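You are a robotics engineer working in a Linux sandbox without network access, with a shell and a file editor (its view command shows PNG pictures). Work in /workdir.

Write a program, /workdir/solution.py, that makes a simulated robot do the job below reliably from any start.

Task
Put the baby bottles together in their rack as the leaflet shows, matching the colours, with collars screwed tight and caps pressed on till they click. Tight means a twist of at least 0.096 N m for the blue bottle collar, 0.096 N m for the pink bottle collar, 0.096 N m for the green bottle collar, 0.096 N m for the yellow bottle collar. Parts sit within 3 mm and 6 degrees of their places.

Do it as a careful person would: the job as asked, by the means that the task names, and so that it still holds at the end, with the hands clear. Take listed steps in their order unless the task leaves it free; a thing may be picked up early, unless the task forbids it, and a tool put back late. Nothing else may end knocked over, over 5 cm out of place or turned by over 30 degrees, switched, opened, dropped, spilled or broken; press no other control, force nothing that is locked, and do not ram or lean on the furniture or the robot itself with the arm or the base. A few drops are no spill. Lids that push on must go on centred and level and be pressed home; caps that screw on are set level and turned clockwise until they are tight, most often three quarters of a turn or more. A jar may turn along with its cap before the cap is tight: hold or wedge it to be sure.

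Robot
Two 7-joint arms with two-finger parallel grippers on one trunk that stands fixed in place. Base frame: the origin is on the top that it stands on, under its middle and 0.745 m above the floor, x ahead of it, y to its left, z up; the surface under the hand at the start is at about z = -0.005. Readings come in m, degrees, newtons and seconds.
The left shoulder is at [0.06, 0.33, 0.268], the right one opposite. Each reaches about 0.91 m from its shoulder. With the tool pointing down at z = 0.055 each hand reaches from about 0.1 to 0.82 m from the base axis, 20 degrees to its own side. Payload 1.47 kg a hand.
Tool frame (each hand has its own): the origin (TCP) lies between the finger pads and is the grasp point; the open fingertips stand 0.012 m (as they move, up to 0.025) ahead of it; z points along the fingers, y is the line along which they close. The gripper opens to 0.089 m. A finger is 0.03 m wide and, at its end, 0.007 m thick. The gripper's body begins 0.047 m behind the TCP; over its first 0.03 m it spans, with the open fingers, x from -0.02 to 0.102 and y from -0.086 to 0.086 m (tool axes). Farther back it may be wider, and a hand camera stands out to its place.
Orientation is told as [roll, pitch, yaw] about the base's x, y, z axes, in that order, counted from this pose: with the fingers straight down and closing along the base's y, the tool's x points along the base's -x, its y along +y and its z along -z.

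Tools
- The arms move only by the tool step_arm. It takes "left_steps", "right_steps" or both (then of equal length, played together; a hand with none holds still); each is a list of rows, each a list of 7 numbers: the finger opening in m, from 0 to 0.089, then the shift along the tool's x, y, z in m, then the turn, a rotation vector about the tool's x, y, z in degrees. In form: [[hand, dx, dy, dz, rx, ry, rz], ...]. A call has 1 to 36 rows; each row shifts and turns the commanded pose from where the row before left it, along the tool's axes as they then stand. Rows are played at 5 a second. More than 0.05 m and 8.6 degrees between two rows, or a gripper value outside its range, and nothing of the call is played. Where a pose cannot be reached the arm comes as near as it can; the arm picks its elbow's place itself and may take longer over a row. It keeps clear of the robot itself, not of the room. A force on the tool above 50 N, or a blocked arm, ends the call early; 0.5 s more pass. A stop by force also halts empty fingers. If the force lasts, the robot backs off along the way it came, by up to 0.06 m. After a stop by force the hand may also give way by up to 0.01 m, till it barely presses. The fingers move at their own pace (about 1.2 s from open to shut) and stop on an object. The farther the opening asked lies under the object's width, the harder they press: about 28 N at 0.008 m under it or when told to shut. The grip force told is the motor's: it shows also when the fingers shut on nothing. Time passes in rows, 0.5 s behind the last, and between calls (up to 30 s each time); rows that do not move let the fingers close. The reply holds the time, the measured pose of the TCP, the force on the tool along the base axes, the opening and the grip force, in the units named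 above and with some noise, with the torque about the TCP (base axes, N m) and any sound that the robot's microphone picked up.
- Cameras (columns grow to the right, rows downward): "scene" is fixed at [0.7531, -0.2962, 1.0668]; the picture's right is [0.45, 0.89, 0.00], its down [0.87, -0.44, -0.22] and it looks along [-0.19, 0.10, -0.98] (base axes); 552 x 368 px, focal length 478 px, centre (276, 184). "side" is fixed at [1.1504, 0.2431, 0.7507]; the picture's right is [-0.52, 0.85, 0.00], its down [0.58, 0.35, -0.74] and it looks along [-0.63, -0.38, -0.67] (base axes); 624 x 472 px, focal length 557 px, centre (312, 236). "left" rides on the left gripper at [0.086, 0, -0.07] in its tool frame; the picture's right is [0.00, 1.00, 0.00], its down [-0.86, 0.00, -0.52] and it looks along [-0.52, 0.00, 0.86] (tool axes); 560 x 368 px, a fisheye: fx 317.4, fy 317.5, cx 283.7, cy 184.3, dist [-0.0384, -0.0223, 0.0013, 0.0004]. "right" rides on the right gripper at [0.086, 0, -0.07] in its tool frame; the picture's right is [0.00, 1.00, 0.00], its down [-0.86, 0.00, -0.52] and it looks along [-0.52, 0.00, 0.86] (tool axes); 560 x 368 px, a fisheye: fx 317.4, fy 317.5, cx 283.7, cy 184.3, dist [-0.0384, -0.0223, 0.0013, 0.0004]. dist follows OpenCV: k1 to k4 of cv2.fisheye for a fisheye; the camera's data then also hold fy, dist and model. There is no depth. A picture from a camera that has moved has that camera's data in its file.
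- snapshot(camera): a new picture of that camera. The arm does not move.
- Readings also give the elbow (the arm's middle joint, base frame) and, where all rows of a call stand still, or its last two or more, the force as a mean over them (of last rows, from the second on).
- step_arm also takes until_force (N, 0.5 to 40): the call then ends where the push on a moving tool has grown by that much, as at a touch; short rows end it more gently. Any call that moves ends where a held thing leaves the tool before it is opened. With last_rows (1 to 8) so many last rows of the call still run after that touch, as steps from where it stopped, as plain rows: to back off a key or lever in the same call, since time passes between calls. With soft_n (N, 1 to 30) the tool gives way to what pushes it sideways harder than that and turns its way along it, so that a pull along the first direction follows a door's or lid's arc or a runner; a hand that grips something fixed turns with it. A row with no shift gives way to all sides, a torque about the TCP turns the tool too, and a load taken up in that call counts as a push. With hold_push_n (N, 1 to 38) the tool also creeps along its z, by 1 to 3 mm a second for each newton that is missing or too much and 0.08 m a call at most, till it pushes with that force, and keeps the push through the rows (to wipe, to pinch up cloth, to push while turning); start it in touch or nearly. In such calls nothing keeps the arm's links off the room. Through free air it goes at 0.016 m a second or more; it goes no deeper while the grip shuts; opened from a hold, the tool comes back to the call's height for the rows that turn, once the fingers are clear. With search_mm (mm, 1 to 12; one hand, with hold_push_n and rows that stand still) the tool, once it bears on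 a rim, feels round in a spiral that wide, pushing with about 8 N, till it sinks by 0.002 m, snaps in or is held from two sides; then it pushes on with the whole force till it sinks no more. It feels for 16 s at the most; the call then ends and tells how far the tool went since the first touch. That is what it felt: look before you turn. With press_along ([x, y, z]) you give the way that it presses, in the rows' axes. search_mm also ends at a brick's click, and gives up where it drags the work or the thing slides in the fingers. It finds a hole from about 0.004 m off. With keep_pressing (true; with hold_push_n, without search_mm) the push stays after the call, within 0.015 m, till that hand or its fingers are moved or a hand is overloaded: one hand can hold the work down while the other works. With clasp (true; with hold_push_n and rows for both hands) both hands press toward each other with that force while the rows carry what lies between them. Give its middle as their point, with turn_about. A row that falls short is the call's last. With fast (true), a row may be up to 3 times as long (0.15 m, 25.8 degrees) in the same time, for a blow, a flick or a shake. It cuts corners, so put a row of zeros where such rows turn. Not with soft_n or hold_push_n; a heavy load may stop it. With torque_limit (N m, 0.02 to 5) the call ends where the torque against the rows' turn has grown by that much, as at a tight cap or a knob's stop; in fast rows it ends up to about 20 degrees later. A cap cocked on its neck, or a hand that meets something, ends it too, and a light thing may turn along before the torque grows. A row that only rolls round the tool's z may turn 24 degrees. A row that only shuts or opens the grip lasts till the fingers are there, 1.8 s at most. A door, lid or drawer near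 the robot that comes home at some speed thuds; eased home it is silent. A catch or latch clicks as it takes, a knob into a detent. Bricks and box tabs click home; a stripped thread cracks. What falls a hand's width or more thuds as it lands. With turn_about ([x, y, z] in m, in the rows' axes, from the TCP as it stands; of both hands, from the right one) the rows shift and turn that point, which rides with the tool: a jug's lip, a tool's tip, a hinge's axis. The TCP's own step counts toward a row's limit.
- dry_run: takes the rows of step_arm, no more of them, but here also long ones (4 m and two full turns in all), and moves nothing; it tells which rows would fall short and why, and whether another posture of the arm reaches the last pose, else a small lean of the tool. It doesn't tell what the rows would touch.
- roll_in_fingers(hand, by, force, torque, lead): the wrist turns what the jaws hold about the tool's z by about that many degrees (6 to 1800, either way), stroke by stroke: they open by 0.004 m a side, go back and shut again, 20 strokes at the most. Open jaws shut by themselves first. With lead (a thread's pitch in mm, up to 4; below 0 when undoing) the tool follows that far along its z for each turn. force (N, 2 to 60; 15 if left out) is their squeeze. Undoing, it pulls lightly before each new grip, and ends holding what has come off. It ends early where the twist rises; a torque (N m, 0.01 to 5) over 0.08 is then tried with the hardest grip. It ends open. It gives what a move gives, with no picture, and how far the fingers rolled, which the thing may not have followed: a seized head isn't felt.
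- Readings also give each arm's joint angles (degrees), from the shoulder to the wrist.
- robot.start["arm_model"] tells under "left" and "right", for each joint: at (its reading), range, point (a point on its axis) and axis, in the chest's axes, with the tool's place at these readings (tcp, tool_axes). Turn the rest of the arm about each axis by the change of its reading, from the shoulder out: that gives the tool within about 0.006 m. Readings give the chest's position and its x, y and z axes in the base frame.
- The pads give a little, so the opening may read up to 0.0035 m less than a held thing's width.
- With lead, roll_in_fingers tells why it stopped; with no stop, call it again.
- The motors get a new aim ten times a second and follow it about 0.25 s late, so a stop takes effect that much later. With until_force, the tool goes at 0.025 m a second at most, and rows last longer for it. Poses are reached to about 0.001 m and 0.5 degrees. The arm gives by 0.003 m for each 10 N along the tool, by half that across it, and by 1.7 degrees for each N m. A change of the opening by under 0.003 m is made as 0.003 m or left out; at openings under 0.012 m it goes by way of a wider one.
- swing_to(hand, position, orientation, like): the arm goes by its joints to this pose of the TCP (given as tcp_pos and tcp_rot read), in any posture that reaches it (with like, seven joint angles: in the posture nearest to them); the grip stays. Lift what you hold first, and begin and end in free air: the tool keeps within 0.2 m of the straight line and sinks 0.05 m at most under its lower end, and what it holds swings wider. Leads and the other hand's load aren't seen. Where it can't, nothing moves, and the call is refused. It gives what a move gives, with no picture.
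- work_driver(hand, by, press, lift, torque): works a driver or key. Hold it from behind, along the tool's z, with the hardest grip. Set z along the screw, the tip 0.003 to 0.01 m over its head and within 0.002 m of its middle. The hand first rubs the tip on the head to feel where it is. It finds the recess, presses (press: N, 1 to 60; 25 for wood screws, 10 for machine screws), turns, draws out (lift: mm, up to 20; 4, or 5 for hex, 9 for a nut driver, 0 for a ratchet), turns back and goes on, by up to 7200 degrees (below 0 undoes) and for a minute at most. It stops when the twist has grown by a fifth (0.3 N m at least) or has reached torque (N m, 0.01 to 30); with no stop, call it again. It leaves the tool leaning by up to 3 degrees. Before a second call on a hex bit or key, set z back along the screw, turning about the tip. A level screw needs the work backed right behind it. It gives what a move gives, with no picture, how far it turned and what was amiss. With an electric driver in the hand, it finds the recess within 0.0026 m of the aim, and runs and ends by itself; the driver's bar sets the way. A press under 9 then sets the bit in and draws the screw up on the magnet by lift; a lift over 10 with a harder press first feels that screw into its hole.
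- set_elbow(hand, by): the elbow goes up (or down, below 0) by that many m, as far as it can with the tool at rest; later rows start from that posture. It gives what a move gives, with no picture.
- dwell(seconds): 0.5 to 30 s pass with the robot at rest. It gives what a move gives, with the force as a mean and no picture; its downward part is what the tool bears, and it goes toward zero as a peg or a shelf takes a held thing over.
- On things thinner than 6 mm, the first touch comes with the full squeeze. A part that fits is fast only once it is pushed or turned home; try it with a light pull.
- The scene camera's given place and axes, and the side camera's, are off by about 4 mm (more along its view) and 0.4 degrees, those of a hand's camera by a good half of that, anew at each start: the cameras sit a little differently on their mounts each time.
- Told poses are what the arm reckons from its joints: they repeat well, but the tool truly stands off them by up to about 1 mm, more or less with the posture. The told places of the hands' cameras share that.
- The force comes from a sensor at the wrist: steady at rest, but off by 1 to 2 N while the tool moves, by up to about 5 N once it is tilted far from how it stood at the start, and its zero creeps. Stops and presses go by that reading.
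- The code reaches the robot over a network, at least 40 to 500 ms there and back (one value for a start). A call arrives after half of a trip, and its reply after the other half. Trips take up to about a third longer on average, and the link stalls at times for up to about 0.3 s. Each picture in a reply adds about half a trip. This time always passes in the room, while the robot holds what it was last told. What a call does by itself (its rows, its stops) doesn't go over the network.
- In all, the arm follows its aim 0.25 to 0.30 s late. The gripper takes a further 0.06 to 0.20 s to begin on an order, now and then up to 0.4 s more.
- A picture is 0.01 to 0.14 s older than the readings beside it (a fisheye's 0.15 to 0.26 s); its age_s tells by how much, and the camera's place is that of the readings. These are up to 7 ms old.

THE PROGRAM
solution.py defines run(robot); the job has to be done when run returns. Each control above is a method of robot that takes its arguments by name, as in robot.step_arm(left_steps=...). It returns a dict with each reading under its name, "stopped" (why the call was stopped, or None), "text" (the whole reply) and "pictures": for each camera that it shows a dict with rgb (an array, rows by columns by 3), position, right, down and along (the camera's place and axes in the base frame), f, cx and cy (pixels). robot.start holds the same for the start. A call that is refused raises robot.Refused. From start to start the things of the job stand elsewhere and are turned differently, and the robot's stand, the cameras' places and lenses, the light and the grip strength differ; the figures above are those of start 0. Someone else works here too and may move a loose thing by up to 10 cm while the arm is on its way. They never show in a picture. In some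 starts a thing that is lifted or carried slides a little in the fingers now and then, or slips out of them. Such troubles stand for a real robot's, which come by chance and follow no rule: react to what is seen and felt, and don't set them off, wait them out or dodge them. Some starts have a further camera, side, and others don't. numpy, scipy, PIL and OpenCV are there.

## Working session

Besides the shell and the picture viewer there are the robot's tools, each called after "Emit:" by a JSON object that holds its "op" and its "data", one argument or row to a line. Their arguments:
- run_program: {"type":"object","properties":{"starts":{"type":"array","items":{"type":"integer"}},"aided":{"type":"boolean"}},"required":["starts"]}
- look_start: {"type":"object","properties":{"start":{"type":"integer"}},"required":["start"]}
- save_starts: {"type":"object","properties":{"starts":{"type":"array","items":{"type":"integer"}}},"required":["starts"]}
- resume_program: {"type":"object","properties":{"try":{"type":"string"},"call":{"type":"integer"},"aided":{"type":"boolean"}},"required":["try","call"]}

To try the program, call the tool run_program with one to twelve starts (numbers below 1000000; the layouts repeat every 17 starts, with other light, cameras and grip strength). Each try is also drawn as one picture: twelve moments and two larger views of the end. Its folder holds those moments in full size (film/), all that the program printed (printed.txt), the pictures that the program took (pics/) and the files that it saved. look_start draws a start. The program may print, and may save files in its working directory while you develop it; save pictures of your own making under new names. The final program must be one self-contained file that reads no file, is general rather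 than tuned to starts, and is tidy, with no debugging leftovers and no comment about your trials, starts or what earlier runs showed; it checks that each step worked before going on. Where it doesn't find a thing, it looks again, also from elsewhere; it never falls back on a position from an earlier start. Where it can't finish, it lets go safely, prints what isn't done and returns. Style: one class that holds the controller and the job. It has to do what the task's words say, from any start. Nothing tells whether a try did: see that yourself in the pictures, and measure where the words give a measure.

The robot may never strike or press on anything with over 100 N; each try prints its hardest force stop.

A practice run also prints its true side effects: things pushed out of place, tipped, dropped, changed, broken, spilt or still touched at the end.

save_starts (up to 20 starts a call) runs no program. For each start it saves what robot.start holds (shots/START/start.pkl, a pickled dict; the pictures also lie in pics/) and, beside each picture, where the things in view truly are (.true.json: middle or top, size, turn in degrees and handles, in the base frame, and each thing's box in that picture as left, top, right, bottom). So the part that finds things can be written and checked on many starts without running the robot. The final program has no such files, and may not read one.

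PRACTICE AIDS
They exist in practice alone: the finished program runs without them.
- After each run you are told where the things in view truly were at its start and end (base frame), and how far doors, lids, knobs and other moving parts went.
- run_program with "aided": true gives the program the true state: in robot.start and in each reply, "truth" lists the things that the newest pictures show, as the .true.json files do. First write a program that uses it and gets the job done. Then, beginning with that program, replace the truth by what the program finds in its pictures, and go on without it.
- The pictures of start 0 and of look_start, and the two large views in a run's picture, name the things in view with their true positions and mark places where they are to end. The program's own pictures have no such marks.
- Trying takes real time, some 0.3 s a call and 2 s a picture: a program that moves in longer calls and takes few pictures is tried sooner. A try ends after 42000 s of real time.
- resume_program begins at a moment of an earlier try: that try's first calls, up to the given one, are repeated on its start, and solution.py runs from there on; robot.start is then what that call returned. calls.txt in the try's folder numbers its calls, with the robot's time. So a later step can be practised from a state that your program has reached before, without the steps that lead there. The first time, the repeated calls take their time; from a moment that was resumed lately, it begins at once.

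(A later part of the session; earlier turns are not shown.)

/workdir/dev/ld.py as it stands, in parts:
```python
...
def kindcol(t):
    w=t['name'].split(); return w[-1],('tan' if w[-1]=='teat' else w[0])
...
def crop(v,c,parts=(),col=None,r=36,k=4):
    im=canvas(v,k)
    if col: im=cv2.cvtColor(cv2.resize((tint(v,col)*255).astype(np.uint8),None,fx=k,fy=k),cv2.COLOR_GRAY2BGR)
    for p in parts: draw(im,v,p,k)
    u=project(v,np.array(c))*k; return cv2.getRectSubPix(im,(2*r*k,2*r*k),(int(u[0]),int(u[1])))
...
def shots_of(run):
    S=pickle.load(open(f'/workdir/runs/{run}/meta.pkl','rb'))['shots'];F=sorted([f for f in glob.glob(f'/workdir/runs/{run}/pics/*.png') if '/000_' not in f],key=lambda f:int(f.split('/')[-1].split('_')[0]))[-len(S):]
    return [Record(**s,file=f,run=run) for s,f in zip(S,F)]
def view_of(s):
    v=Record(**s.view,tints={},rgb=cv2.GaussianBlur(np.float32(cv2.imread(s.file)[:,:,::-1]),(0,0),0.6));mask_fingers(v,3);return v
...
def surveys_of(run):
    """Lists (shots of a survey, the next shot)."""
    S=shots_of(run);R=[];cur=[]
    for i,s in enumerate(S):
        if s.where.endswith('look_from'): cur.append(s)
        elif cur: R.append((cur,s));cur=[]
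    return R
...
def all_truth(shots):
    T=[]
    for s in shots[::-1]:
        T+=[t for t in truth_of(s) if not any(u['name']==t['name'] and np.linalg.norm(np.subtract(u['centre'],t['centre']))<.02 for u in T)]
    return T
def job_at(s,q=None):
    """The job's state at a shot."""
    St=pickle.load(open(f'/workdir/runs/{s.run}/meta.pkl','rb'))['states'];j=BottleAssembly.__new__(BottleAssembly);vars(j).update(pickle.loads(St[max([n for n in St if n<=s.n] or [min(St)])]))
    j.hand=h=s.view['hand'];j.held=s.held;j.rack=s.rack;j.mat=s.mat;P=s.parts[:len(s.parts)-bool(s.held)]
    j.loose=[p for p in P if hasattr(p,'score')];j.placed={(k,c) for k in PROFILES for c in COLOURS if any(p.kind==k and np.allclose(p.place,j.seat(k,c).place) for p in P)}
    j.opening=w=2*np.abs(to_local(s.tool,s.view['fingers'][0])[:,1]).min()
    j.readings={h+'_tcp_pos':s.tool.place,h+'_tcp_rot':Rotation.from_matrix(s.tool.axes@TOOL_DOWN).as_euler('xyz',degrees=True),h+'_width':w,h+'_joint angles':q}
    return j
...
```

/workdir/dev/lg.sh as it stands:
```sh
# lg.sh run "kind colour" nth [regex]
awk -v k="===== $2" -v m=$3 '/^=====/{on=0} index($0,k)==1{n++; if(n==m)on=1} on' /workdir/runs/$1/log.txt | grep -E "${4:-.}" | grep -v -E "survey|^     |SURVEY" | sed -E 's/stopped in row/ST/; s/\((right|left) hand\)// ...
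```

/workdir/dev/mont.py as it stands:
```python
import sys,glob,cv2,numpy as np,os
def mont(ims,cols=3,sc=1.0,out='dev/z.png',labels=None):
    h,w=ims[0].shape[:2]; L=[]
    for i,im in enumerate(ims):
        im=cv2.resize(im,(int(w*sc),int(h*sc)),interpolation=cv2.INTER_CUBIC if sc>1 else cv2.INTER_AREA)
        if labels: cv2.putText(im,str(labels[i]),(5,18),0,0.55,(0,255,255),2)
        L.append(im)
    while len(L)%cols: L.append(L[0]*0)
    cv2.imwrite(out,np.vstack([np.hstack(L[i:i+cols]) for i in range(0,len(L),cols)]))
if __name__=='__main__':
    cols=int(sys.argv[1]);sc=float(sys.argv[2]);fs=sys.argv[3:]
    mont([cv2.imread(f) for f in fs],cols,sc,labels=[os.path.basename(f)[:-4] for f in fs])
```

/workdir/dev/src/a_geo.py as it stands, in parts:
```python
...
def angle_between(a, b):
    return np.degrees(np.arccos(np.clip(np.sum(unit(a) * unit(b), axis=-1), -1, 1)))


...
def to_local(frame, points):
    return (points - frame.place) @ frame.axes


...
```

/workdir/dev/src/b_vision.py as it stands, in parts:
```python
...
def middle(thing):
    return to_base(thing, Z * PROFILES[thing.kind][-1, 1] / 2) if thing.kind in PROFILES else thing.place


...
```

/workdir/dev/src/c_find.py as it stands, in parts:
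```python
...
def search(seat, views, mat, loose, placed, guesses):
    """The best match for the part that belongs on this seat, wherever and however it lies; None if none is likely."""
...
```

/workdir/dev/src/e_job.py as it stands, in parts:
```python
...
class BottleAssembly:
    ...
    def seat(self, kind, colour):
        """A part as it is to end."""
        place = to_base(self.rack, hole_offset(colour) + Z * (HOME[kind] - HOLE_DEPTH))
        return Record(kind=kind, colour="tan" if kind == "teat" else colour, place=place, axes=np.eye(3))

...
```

```bash
cd /workdir && cat > dev/t_drops.py <<'E'
import re,sys
for run in sys.argv[1:]:
    L=open(f'runs/{run}/log.txt').read().split('=====')[1:];o=[]
    for b in L:
        k,c=b.split()[:2]
        if 'FORCED' in b:
            f=re.search(r'FORCED DROP (\S+)',b)[1];o.append(f'{c[0]}{k[:3]} f{f}')
    print(run,o)
E
cat > dev/a.py <<'E'
exec(open('dev/ld.py').read())
import re
for run in sys.argv[1:]:
    T=open(f'runs/{run}/log.txt').read();SV=surveys_of(run);print(run)
    for m in re.finditer(r'\n(\d+) t\S+ \S+ [lr] (\[[^]]*\])[^\n]*\nMISHAP it slipped',T):
        n=int(m[1]);p=np.array(eval(m[2]));sv=[s for s in SV if s[0][0].n>n][0];k,c=sv[0][0].job;rack=sv[1].rack;A=all_truth(sv[0]);old=sv[0][0].parts
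        C=[t for t in A if kindcol(t)[0]==k and (k=='teat' or kindcol(t)[1]==c) and not any(q.kind==k and np.linalg.norm(middle(q)-t['centre'])<.012 for q in old)]
        o=f'  {n} {c[0]}{k[:3]} from {(to_local(rack,p)*1000).round().astype(int).tolist()}'
        for t in C:
            F=[q for q in sv[1].parts if q.kind==k and np.linalg.norm(middle(q)-t['centre'])<.03]
            o+=f' -> {(to_local(rack,np.array(t["centre"]))*1000).round().astype(int).tolist()} tilt {t["tilt"]} '+(f'seen {angle_between(F[0].axes[:,2],Z):.0f} e{np.linalg.norm(middle(F[0])-t["centre"])*1000:.0f} s{getattr(F[0],"score",0):.2f}' if F else 'UNSEEN')
        print(o)
E
python dev/a.py 021_start{5,8,9,10,12,14,24,32}
```

```text
021_start5
  68 bbot from [-1, -153, 187] -> [3, -234, -1] tilt 90 seen 91 e0 s0.90
  365 ptea from [34, -31, 182] -> [74, -3, -16] tilt 111 seen 112 e1 s0.86
  505 gtea from [90, -32, 183] -> [91, -31, -5] tilt 0 seen 0 e0 s0.91
  645 bcol from [44, -7, 176] -> [-528, 1682, -766] tilt 0 UNSEEN
  726 pcol from [20, -94, 175] -> [93, -67, -17] tilt 0 seen 0 e0 s0.93
  873 ycol from [27, 189, 175] -> [27, 189, -17] tilt 0 seen 0 e0 s0.87
  1035 bcol from [134, -279, 134] -> [-529, 1682, -766] tilt 0 UNSEEN
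  2371 bcol from [116, -225, 88] -> [-526, 1684, -766] tilt 0 UNSEEN
  2832 gcap from [59, -176, 189] -> [89, -191, -4] tilt 95 seen 95 e1 s0.88
  2913 ycap from [55, 166, 188] -> [215, 92, -13] tilt 95 seen 93 e1 s0.85
021_start8
  133 gbot from [-29, 145, 187] -> [-29, 146, 50] tilt 0 seen 1 e1 s0.80
  622 gtea from [151, -33, 183] -> [151, -33, -4] tilt 0 seen 0 e2 s0.72
  666 ytea from [31, 86, 183] -> [33, 86, 22] tilt 0 seen 2 e3 s0.74
  840 pcol from [129, -212, 176] -> [130, -214, -16] tilt 0 seen 0 e1 s0.84
  1192 gcap from [210, -202, 183] -> [775, -255, -752] tilt 95 UNSEEN
  1273 ycap from [35, 210, 186] -> [34, 287, -4] tilt 180 seen 7 e12 s0.82
021_start9
  106 bbot from [-75, -5, 187] -> [-76, -5, 23] tilt 0 seen 0 e1 s0.65
  398 ptea from [14, -32, 182] -> [27, 3, 21] tilt 0 seen 3 e1 s0.73
  441 gtea from [18, 83, 182] -> [70, -13, -15] tilt 111 seen 109 e2 s0.79
  873 bcol from [83, 43, 176] -> [81, 47, -17] tilt 0 seen 0 e1 s0.83
  1129 bcap from [-8, -129, 190] -> [-5, -128, 102] tilt 20 seen 22 e2 s0.62
  1172 pcap from [-23, 7, 188] -> [-142, -80, -14] tilt 0 seen 0 e1 s0.83
  1215 gcap from [191, -153, 187] -> [17, -233, -4] tilt 95 seen 68 e7 s0.69
021_start10
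  196 btea from [189, -365, 150] -> [159, 544, -763] tilt 111 UNSEEN
  276 ptea from [55, -44, 166] -> [158, 544, -763] tilt 111 UNSEEN -> [104, -54, -14] tilt 111 seen 108 e1 s0.82
  471 ytea from [76, 48, 183] -> [158, 544, -763] tilt 111 UNSEEN -> [75, 48, -4] tilt 0 seen 0 e1 s0.86
  926 bcol from [83, 43, 175] -> [82, 43, -16] tilt 0 seen 0 e0 s0.91
  1243 pcap from [35, 327, 184] -> [410, 510, -752] tilt 95 UNSEEN
021_start12
  68 bbot from [26, -150, 187] -> [27, -150, 50] tilt 0 seen 0 e1 s0.81
  412 btea from [180, -255, 153] -> [187, -219, -15] tilt 111 seen 107 e1 s0.75
  502 ptea from [-70, -36, 156] -> [-70, -74, -15] tilt 111 seen 111 e1 s0.85
  593 gtea from [8, 34, 181] -> [-9, 45, 93] tilt 68 seen 65 e1 s0.77
  683 ytea from [9, -121, 158] -> [10, -121, 99] tilt 0 seen 2 e1 s0.82
021_start14
  180 gbot from [-10, 75, 183] -> [5, 73, 24] tilt 91 seen 92 e1 s0.80
  799 gtea from [19, 30, 183] -> [216, 37, -24] tilt 111 seen 114 e17 s0.56
  842 ytea from [103, 42, 183] -> [216, 37, -24] tilt 111 seen 83 e17 s0.47 -> [73, -18, -15] tilt 111 seen 109 e1 s0.83
  1402 bcap from [196, -210, 183] -> [1520, -165, -754] tilt 0 UNSEEN
  1483 pcap from [12, 28, 187] -> [9, 30, 102] tilt 21 seen 20 e1 s0.82
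  1564 gcap from [-3, -31, 189] -> [-6, -29, 102] tilt 20 seen 19 e1 s0.83
021_start24
  391 ytea from [18, 131, 185] -> [213, 170, -24] tilt 111 seen 110 e3 s0.78
  776 ycol from [-5, 176, 175] -> [-5, 176, -5] tilt 38 UNSEEN
  1558 gcap from [78, -249, 184] -> [63, -191, -4] tilt 123 seen 120 e4 s0.80
021_start32
  308 ptea from [144, 58, 184] -> [143, 58, -6] tilt 0 seen 0 e1 s0.90
  382 ytea from [65, 90, 182] -> [97, 110, -16] tilt 111 seen 112 e2 s0.79
  422 ptea from [102, 38, 187] -> [74, 58, -16] tilt 111 seen 112 e2 s0.85
  892 bcap from [12, -121, 190] -> [9, -123, 101] tilt 20 seen 22 e1 s0.70
  935 pcap from [-20, 237, 184] -> [-20, 237, -6] tilt 0 seen 0 e1 s0.93
  978 gcap from [10, -6, 190] -> [85, -35, -5] tilt 95 seen 97 e1 s0.88
```

```bash
cd /workdir && grep -E "=====|MISHAP" runs/021_start12/log.txt | sed 's/===== //; s/MISHAP/ !/' | tr '\n' ';' | cut -c1-1100; echo; grep -B3 "MISHAP the bottle is no" runs/021_start1[24]/log.txt | sed -E 's/ q \[[^]]*\]//; s/, / /g; s/0\.([0-9]{2})/.\1/g; s/runs.021_//; s/log.txt//' | cut -c1-170; python - <<'E'
exec(open('dev/ld.py').read())
import re
ims=[]
for run in ('021_start12','021_start14'):
    T=open(f'runs/{run}/log.txt').read();S=shots_of(run)
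    for m in re.finditer(r'MISHAP the bottle is no[^\n]*\n(?:    [^\n]*\n)*(\d+)',T):
        s=[s for s in S if s.n<int(m[1]) and s.where!='free_hand.put_aside'][-1];v=view_of(s);j=job_at(s);p=j.seat('bottle',s.job[1]);print(s.n,s.where,s.job);ims.append(crop(v,middle(p),[p],r=110,k=2))
mont(ims,3,1)
E
```

```text
bottle blue call 52; ! it slipped out of the fingers;bottle pink call 132; ! it is no longer where it was;bottle green call 168;bottle yellow call 200;bottle blue call 231;bottle pink call 262;teat blue call 394; ! it slipped out of the fingers;teat pink call 439; ! it slipped out of the fingers;teat green call 529; ! it slipped out of the fingers;teat yellow call 620; ! it slipped out of the fingers;teat blue call 710;teat pink call 741; ! the bottle is no longer where it was;teat green call 793; ! the bottle is no longer where it was;teat yellow call 844;collar blue call 876;collar yellow call 944;cap blue call 1019; ! there is no room to grip it;cap yellow call 1093;cap blue call 1134; ! there is no room to grip it;cap blue call 1161; ! there is no room to grip it;cap blue call 1186; ! there is no room to grip it;cap blue call 1211; ! there is no room to grip it;cap blue call 1236; ! there is no room to grip it;

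start12/-757 t1355.9 put_in.travel.swing l [.5149 .0334 .2105] [-0.1 0.0 100.4] F [0.0 0.0 0.0] Tz -.03 w .02 12.4  
start12/-    fit see_place rack  [.509  .0712 .0272] tilt 0.0 score .54 yaw 8.05
start12/-    fit see_place bottle pink [.5149 .0323 .0557] tilt 0.0 score .24 ERR [-20.1  14.3   4.7] truetilt 78 yaw -136.0
start12/:MISHAP the bottle is no longer where it was
--
start12/-808 t1449.9 put_in.travel.swing l [.5036 .111 .2101] [-0.1 -0.3 99.8] F [-0.1 0.0 0.0] Tz -.02 w .02 11.9  
start12/-    fit see_place rack  [.5092 .0713 .0272] tilt 0.0 score .49 yaw 8.09
start12/-    fit see_place bottle green [.503  .1113 .0557] tilt 0.0 score .24 ERR [-227.    80.3   34.7] truetilt 101 yaw 120.0
start12/:MISHAP the bottle is no longer where it was
--
start14/-476 t815.6 examine.travel.swing l [.4988 .1166 .2043] [0.2 0.0 99.9] F [-0.4 0.8 0.1] Tz .03 w .0621 0.1  
start14/-    fit see_place rack  [ .4972 -.0008  .0305] tilt 0.0 score .57 yaw -.15
start14/-    fit see_place bottle yellow [.4982 .1174 .059 ] tilt 0.0 score .27 ERR [ -3.8 -18.6   5. ] truetilt 65 yaw 121.0
start14/:MISHAP the bottle is no longer where it was
759 put_in.take_aim ('teat', 'pink')
810 put_in.take_aim ('teat', 'green')
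478 examine ('bottle', 'yellow')
```

View /workdir/dev/z.png

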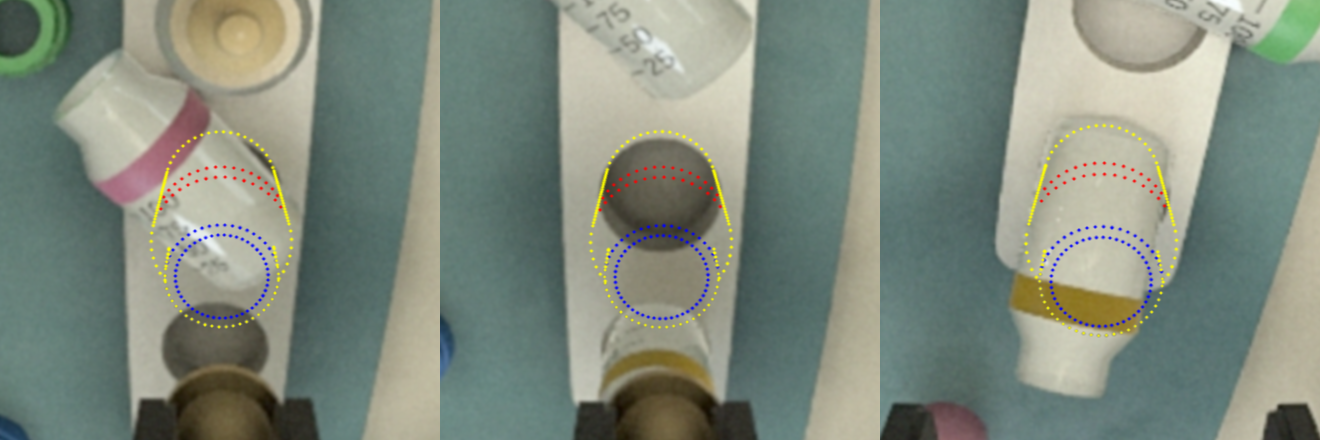

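```bash
cd /workdir && W=175 sh dev/lg.sh 021_start12 "teat pink" 2 | grep -v "fit follow" | head -16; n=$(grep -c "===== bottle yellow" runs/021_start14/log.txt); W=175 sh dev/lg.sh 021_start14 "bottle yellow" 1 | grep -E "PLAN|MISH";  W=175 sh dev/lg.sh 021_start14 "bottle yellow" 1 | grep -v "fit follow" | grep -B22 MISHAP | awk '!/see_held/ || !p; {p=/see_held/}'
```

```text
===== teat pink call 741
PLAN left teat tan [.6021 .1011 .0222] tilt 0.0 score .88 ERR [0.1 0.1 0.2] truetilt 0 yaw -103.0 lean 0 cost 4 room .0147 direct True
742 pick.use.park.grip r [.5269 -.0442 .2014] [0.0 0.1 108.6] F [-0.3 0.1 0.2] Tz -.02 w .0888 0.1 
743 pick.use.park.travel.swing r [.3599 -.5197 .3501] [0.0 0.2 159.8] F [-0.1 -0.1 0.3] Tz -.01 w .0888 0.0 
744 pick.grip l [.3602 .5197 .3499] [0.0 -0.1 -159.9] F [-0.1 0.0 0.1] Tz -.03 w .0484 0.0 
745 pick.travel.swing l [.6026 .1019 .2108] [0.0 0.2 150.3] F [-0.1 0.0 0.1] Tz -.02 w .0484 0.1 
 => follow teat tan [.6018 0.1 .0222] tilt 0.0 score .69 ERR [-0.2 -1. 0.2] truetilt 0 yaw -103.0
748 pick.approach.move l [.6011 .0992 .0945] [-0.2 -0.3 150.3] F [-0.2 0.0 0.1] Tz -.02 w .0484 0.1 
 => follow teat tan [.6017 .1005 .0222] tilt 0.0 score .75 ERR [-0.3 -0.5 0.2] truetilt 0 yaw -103.0
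751 pick.approach.move l [.6014 .1004 .035] [0.0 0.1 150.3] F [-0.1 -0.1 0.3] Tz -.02 w .0484 0.1 
 => follow teat tan [.6017 .1004 .0222] tilt 0.0 score .75 ERR [-0.3 -0.6 0.2] truetilt 0 yaw -103.0
754 pick.grip l [.6015 .1004 .0353] [0.0 0.1 150.3] F [-0.2 0.1 0.2] Tz -.02 w .02 12.4 
755 pick.move l [.6013 .1002 .0555] [0.0 0.1 150.3] F [-0.2 0.0 0.0] Tz -.03 w .02 12.4 
756 pick.move l [.603 .102 .2104] [0.0 0.1 150.3] F [0.0 0.0 0.0] Tz -.02 w .02 12.0 
757 put_in.travel.swing l [.5149 .0334 .2105] [-0.1 0.0 100.4] F [0.0 0.0 0.0] Tz -.03 w .02 12.4 
 fit see_place rack [.509 .0712 .0272] tilt 0.0 score .54 yaw 8.05
PLAN right bottle yellow [ .3703 -.2842 .045 ] tilt 0.0 score .79 ERR [ 0.3 0.8 -1. ] truetilt 0 yaw 9.0 lean 0 cost 0 room .0180 direct True
PLAN left bottle yellow [.5992 .0731 .054 ] tilt 0.0 score .81 ERR [ 0.2 0.1 -1. ] truetilt 0 yaw 24.0 lean 0 cost 0 room .0180 direct True
PLAN left bottle yellow [.4645 .2391 .054 ] tilt 0.0 score .77 ERR [-0.5 0.1 -1. ] truetilt 0 yaw 34.0 lean 0 cost 2 room .0180 direct True
PLAN left bottle yellow [.4639 .2378 .054 ] tilt 0.0 score .77 ERR [-0.1 -0.2 -1. ] truetilt 0 yaw 31.0 lean 0 cost 2 room .0180 direct True
PLAN left bottle yellow [.4645 .24 .054 ] tilt 0.0 score .77 ERR [-0.5 -0. -1. ] truetilt 0 yaw 30.0 lean 0 cost 2 room .0180 direct True
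PLAN left bottle yellow [.4657 .2398 .054 ] tilt 0.0 score .77 ERR [-0.3 -0.2 -1. ] truetilt 0 yaw 22.0 lean 0 cost 2 room .0180 direct True
MISHAP the bottle is no longer where it was
451 pick.approach.move l [.4659 .2383 .1384] [-0.1 0.0 168.6] F [-0.6 0.5 0.3] Tz .03 w .0717 0.0 
 => follow bottle yellow [.4654 .2395 .054 ] tilt 0.0 score .87 ERR [-0.6 -0.5 -1. ] truetilt 0 yaw 22.0
454 pick.approach.move l [.466 .2393 .0786] [0.4 -0.1 169.1] F [-0.3 0.8 0.3] Tz .03 w .0717 0.0 
 => follow bottle yellow [.4654 .2395 .054 ] tilt 0.0 score .86 ERR [-0.6 -0.5 -1. ] truetilt 0 yaw 22.0
457 pick.grip l [.466 .2394 .0787] [0.4 -0.1 169.1] F [-0.5 0.7 0.8] Tz .03 w .0501 26.0 
458 pick.move l [.4661 .2396 .0983] [0.4 -0.1 169.1] F [-0.3 0.5 -0.1] Tz .02 w .0501 25.5 
459 pick.move l [.465 .2395 .2183] [0.4 -0.1 169.1] F [0.0 0.1 0.4] Tz .03 w .0501 26.2 
460 put_in.travel.swing l [.4991 .1173 .2187] [-0.1 -0.1 -111.1] F [-0.5 0.6 0.1] Tz .02 w .0501 25.8 
 fit see_place rack [ .4972 -.0001 .0305] tilt 0.0 score .87 yaw -.52
463 put_in.move l [.4994 .1177 .1525] [0.2 -0.3 -111.1] F [-0.9 1.5 7.4] Tz .02 w .0501 26.2 
 fit see_place rack [ .4979 -.0002 .0305] tilt 0.0 score .86 yaw -.22
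466 put_in.move l [.4976 .1173 .1299] [0.0 0.1 -111.0] F [-0.4 0.4 0.0] Tz .02 w .0501 25.8 
467 put_in.move l [.4986 .1171 .1124] [0.0 0.1 -111.0] F [-0.7 0.4 0.3] Tz .02 w .0501 25.7 
468 put_in.touch.move l [.4992 .117 .0991] [0.0 0.1 -111.0] F [-0.2 0.7 0.8] Tz .04 w .0501 26.2 ST 12 : F changed by as much as was asked
469 put_in l [.5001 .1257 .0945] [0.7 -0.5 -108.6] F [0.7 0.8 0.9] Tz .05 w .0501 26.0 ST 3 : it sank and bears again or is held from two sides
470 put_in.release.grip l [.5001 .1257 .0944] [0.7 -0.5 -108.6] F [-0.8 0.8 0.4] Tz .03 w .0621 0.0 
471 put_in.release.move l [0.5 .1251 .1246] [0.7 -0.5 -108.6] F [-0.7 0.2 0.3] Tz .02 w .0621 0.0 
472 put_in.release.withdraw.move l [.5001 .1255 .1696] [0.7 -0.5 -108.6] F [-0.5 0.7 0.6] Tz .03 w .0621 0.0 
473 examine.travel.swing l [.4987 .1168 .2049] [0.0 0.0 -100.3] F [-0.4 0.6 0.3] Tz .03 w .0621 0.1 
476 examine.travel.swing l [.4988 .1166 .2043] [0.2 0.0 99.9] F [-0.4 0.8 0.1] Tz .03 w .0621 0.1 
 fit see_place rack [ .4972 -.0008 .0305] tilt 0.0 score .57 yaw -.15
 fit see_place bottle yellow [.4982 .1174 .059 ] tilt 0.0 score .27 ERR [ -3.8 -18.6 5. ] truetilt 65 yaw 121.0
MISHAP the bottle is no longer where it was
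```

```bash
cd /workdir && wc -l dev/src/* && cat dev/src/a_geo.py && cat dev/build.sh && cat dev/shim.py
```

```text
  165 dev/src/a_geo.py
  222 dev/src/b_vision.py
  174 dev/src/c_find.py
  141 dev/src/d_arm.py
  645 dev/src/e_job.py
 1347 total
"""Assembles four baby bottles in their rack: bottles, teats, collars, then caps."""
from collections import Counter
from types import SimpleNamespace as Record

import cv2
import numpy as np
from scipy.spatial.distance import cdist
from scipy.spatial.transform import Rotation

X, Y, Z = np.eye(3)
BASE = Record(place=np.zeros(3), axes=np.eye(3))
TOOL_DOWN = np.diag([-1.0, 1.0, -1.0])
SIDES = {"left": 1, "right": -1}
OPEN = 0.089
CAMERA_IN_TOOL = np.array([0.086, 0.0, -0.07])

# The rack's holes from the robot's right to its left, as the leaflet shows them.
COLOURS = ("blue", "pink", "green", "yellow")
RACK_OUTLINE = ((-0.036, 0.042), (-0.1575, 0.1575))
RACK_HEIGHT = 0.026
HOLE_PITCH = 0.078
HOLE_RADIUS = 0.026
HOLE_DEPTH = 0.021
MAT_THICKNESS = 0.009

# Outlines of the parts as (radius, height over the foot).
PROFILES = {
    "bottle": np.array([(22.5, 0), (25, 3), (25, 72), (18, 83), (18, 99)]) / 1000,
    "teat": np.array([(12.5, 0), (13, 4.9), (17.75, 4.91), (17.75, 6.2), (13, 6.21), (13, 14), (11.8, 19.3), (9.5, 23.5),
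                      (5, 27), (5.5, 36), (4.8, 40), (3, 42)]) / 1000,
    "collar": np.array([(23.1, 0), (23.1, 12.8), (20, 12.81), (20, 19)]) / 1000,
    "cap": np.array([(23, 0), (22.3, 20), (21.3, 30), (19.3, 38), (10, 41.7), (1, 42)]) / 1000,
}
BAND = (0.0595, 0.072)
NECK_BORE = 0.0147
COLLAR_BORE = 0.0137


def unit(vectors):
    return vectors / np.maximum(np.linalg.norm(vectors, axis=-1, keepdims=True), 1e-12)


def turn(degrees):
    """The rotation matrix of a rotation vector given in degrees."""
    return Rotation.from_rotvec(degrees, degrees=True).as_matrix()


def turn_vector(matrix):
    return Rotation.from_matrix(matrix).as_rotvec(degrees=True)


def angle_between(a, b):
    return np.degrees(np.arccos(np.clip(np.sum(unit(a) * unit(b), axis=-1), -1, 1)))


def axes_along(axis):
    """The smallest rotation that takes z to this axis."""
    hinge = np.cross(Z, axis)
    return turn((unit(hinge) if np.linalg.norm(hinge) > 1e-9 else X) * angle_between(Z, axis))


def to_base(frame, points):
    return frame.place + points @ frame.axes.T


def to_local(frame, points):
    return (points - frame.place) @ frame.axes


def changed(record, **fields):
    return Record(**{**vars(record), **fields})


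def shifted(pose, shift):
    return changed(pose, place=pose.place + shift)


def absolute(frame, pose):
    return changed(pose, place=to_base(frame, pose.place), axes=frame.axes @ pose.axes)


def relative(frame, pose):
    return changed(pose, place=to_local(frame, pose.place), axes=frame.axes.T @ pose.axes)


def select(poses, index):
    return Record(place=poses.place[index], axes=poses.axes[index])


def tool_axes(yaw, pitch=0.0):
    """The axes of a tool that points down, turned by the yaw; the pitch lifts its camera's side."""
    return turn(np.multiply.outer(yaw, Z)) @ TOOL_DOWN @ turn(np.multiply.outer(pitch, Y))


def fingertip(opening):
    """How far the fingertips stand ahead of the TCP; they swing on links 55 mm long."""
    return np.sqrt(0.055 ** 2 - (opening / 2 - 0.009) ** 2) - 0.030


def grid(*axes):
    return np.stack(np.meshgrid(*axes, indexing="ij"), axis=-1).reshape(-1, len(axes))


def finger_blocks(opening):
    """Both fingers as boxes in the tool frame, each given by its x, y and z limits."""
    tip, inner = fingertip(opening), opening / 2
    steps = ((0.015, 0.0, 0.007, 0.0, 0.022), (0.016, 0.0, 0.012, 0.020, 0.045), (0.017, 0.004, 0.020, 0.038, 0.085),
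             (0.012, 0.018, 0.035, 0.048, 0.085))
    return [((-half, half), sorted((side * (inner + near), side * (inner + far))), (tip - back, tip - front))
            for side in (1, -1) for half, near, far, front, back in steps]


def project(view, points):
    local = to_local(view, points)
    radius = np.maximum(np.hypot(local[..., 0], local[..., 1]), 1e-12)
    angle = np.arctan2(radius, local[..., 2])
    bounded = np.minimum(angle, 1.3)
    bent = angle * np.polyval([*view.distortion[::-1], 1], bounded ** 2)
    return local[..., :2] * (bent / radius)[..., None] * view.focal + view.centre


def camera_rays(view, pixels):
    """Unit rays through these pixels, in the camera's own axes."""
    flat = (pixels - view.centre) / view.focal
    bent = np.maximum(np.linalg.norm(flat, axis=-1), 1e-12)
    angle = bent
    for _ in range(8):
        angle = bent / np.polyval([*view.distortion[::-1], 1], np.minimum(angle, 1.3) ** 2)
    return np.concatenate([flat * (np.sin(angle) / bent)[..., None], np.cos(angle)[..., None]], axis=-1)


def at_height(view, pixels, height):
    rays = camera_rays(view, pixels) @ view.axes.T
    return view.place + rays * ((height - view.place[2]) / np.minimum(rays[..., 2:], -1e-3))


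def sample(image, pixels):
    """Reads an image at a two-dimensional array of pixel positions; outside it is zero."""
    return cv2.remap(image, pixels.astype(np.float32), None, cv2.INTER_LINEAR)


def mount(view, error):
    """Corrects a view's told place by the camera's mounting error (shift in m, turn in degrees)."""
    view.place = view.told_place + view.told_axes @ error[:3]
    view.axes = view.told_axes @ turn(error[3:])


def make_view(picture, hand, tool, opening):
    """A hand camera's picture with its geometry and a mask of what the fingers leave free."""
    axes = np.array([picture["right"], picture["down"], picture["along"]]).T
    view = Record(hand=hand, told_place=np.array(picture["position"]), told_axes=Rotation.from_matrix(axes).as_matrix(),
                  focal=np.array([picture["f"], picture["fy"]]), centre=np.array([picture["cx"], picture["cy"]]),
                  distortion=list(picture["dist"]), tints={}, white=np.ones(3, np.float32),
                  rgb=cv2.GaussianBlur(np.asarray(picture["rgb"], np.float32), (0, 0), 0.6))
    mount(view, np.zeros(6))
    view.fingers = [to_base(tool, grid(*(np.linspace(*span, 3) for span in block))) for block in finger_blocks(opening)]
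    mask_fingers(view, 9)
    return view


def mask_fingers(view, margin):
    free = np.ones(view.rgb.shape[:2], np.uint8)
    for block in view.fingers:
        cv2.fillConvexPoly(free, cv2.convexHull(project(view, block).round().astype(np.int32)), 0)
    view.free = cv2.erode(free, np.ones((2 * margin + 1,) * 2)).astype(np.float32)
cd /workdir; cat dev/src/*.py > solution.py; [ "$1" = final ] || cat dev/shim.py >> solution.py; python -m py_compile solution.py; wc -l solution.py


# ---------------------------------------------------------------- development shim
import pickle as _pk, sys as _sys, time as _tm, traceback as _tb
np.set_printoptions(precision=4, suppress=True, linewidth=250)
_fit, _Base = fit, BottleAssembly
_D = Record(log=None, truth=None, shots=[], job=None, n=0, fits=[], states={})
def _log(*a): print(*a, file=_D.log, flush=True)
def _bare(p): return changed(p, views=[])
def _stack():
    f, names = _sys._getframe(2), []
    while f:
        if 'self' in f.f_locals and f.f_locals['self'] is _D.job and f.f_code.co_name not in ('call', 'play', 'run', 'attempt', 'assemble', 'bring') and names[-1:] != [f.f_code.co_name]: names.append(f.f_code.co_name)
        f = f.f_back
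    return '.'.join(names[::-1])
def _true(p):
    T = _D.truth
    T = (T['things'] if isinstance(T, dict) else T) or []
    L = [t for t in T if t['name'].split()[-1] == p.kind and (p.kind == 'teat' or t['name'].startswith(p.colour))]
    return min(L, key=lambda t: np.linalg.norm(middle(p) - t['centre']), default=None)
def _desc(p):
    s = f"{p.kind} {getattr(p, 'colour', '')} {middle(p)} tilt {angle_between(p.axes[:, 2], Z):.1f} score {getattr(p, 'score', 0):.2f}"
    if p.kind == 'rack': return s + f' yaw {turn_vector(p.axes)[2]:.2f}'
    t = _true(p)
    return s + (f" ERR {np.round((middle(p) - t['centre']) * 1000, 1)} truetilt {t['tilt']} yaw {t['yaw']}" if t else '')
def fit(thing, views, *a, **k):
    p = _fit(thing, views, *a, **k); who = _sys._getframe(1).f_code.co_name
    if who in ('follow', 'see_held', 'see_place', 'examine', 'prepare'): _log('    fit', who, _desc(p))
    return p
class BottleAssembly(_Base):
    def call(s, control, **k):
        where = _stack()
        try: return super().call(control, **k)
        finally:
            L, h = s.readings, s.hand; _D.n += 1
            extra = [l for l in L['text'].split('\n') if not l.startswith(('left_', 'right_', 'chest', 'time', 'stops so', 'stopped in', 'left joints a', 'right joints a'))]
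            if any('leant' in l or 'thud' in l or 'crack' in l for l in extra): print('!!', L['time'], where, extra)
            if control != 'dwell' or extra:
                _log(_D.n, f"t{L['time']}", where, h[0], L[h + '_tcp_pos'], L[h + '_tcp_rot'], 'F', L[h + '_contact_force'], 'Tz', L[h + '_torque'][2], 'w', L[h + '_width'], L[h + '_gripper_force'], 'q', np.round(L[h + '_joint angles']).astype(int).tolist(), L['stopped'] or '', extra or '')
    def look(s):
        robot = s.robot
        class Spy:
            def __getattr__(_, n): return getattr(robot, n)
            def snapshot(_, **k):
                r = robot.snapshot(**k); _D.truth = r.get('truth'); _D.n += 1; return r
        s.robot = Spy()
        try: v = super().look()
        finally: s.robot = robot
        _D.shots.append(dict(n=_D.n, where=_stack(), view={k: np.copy(x) if k == 'white' else x for k, x in vars(v).items() if k not in ('rgb', 'free', 'tints')}, tool=s.tool, held=s.held and _bare(s.held), rack=s.rack, mat=s.mat, parts=[_bare(p) for p in s.parts()], truth=_D.truth, job=getattr(s, 'job', None)))
        return v
    def attempt(s, kind, colour):
        s.job = (kind, colour); _log('=====', kind, colour, 'call', _D.n)
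        _D.states[_D.n] = _pk.dumps({k: [_bare(p) for p in x] if k == 'loose' else x and _bare(x) if k == 'held' else x for k, x in vars(s).items() if k not in ('robot', 'readings')})
        return super().attempt(kind, colour)
    def assemble(s, kind, colour):
        try: return super().assemble(kind, colour)
        except RuntimeError as e: _log('MISHAP', e); raise
    def find_parts(s, views):
        r = super().find_parts(views); _log('SURVEY', r, _desc(s.rack), [(a.mounting, a.least_turn) for a in s.arms.values()])
        for p in s.loose: _log('    ', _desc(p))
        return r
    def pick(s, plan):
        _log('PLAN', plan.hand, _desc(plan.part), f'lean {angle_between(plan.part.axes[:, 2], -plan.pose.axes[:, 2]):.0f} cost {plan.cost:.0f} room {plan.room:.4f} direct {plan.direct}')
        return super().pick(plan)
    def put_in(s, kind, colour, way):
        import os, json
        P = json.load(open('/workdir/dev/drop.txt')) if os.path.exists('/workdir/dev/drop.txt') else {}
        if not hasattr(_D, 'rng'): _D.rng = np.random.default_rng(int(abs(s.rack.place[1]) * 1e7))
        if not s.mishaps[kind, colour] and _D.rng.random() < P.get(kind, 0):
            f = _D.rng.uniform(0, 1); _log('FORCED DROP', round(f, 2))
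            s.move(changed(s.tool, place=s.tool.place + f * (way.hover.place - s.tool.place)))
            o = s.opening; s.grip(s.held.grip.width + 0.004); s.grip(o)
        return super().put_in(kind, colour, way)
    def follow(s, *a):
        p = super().follow(*a); _log('    => follow', _desc(p)); return p
def run(robot):
    _D.log = open('log.txt', 'w'); t0 = _tm.time()
    try:
        if 'arm_model' in robot.start: _D.job = BottleAssembly(robot)
        else:
            name, n = open('/workdir/dev/resume.txt').read().split(); _D.job = j = BottleAssembly.__new__(BottleAssembly); _D.n = int(n)
            vars(j).update(_pk.loads(_pk.load(open(f'/workdir/runs/{name}/meta.pkl', 'rb'))['states'][int(n)])); j.robot, j.readings, j.prepare = robot, robot.start, lambda: None
        _D.job.run()
    except Exception: print(_tb.format_exc()[-900:]); _log(_tb.format_exc())
    finally:
        _pk.dump(dict(shots=_D.shots, states=_D.states), open('meta.pkl', 'wb')); print(f'[{_tm.time() - t0:.0f}s real, cpu {_tm.process_time():.0f}]')
```

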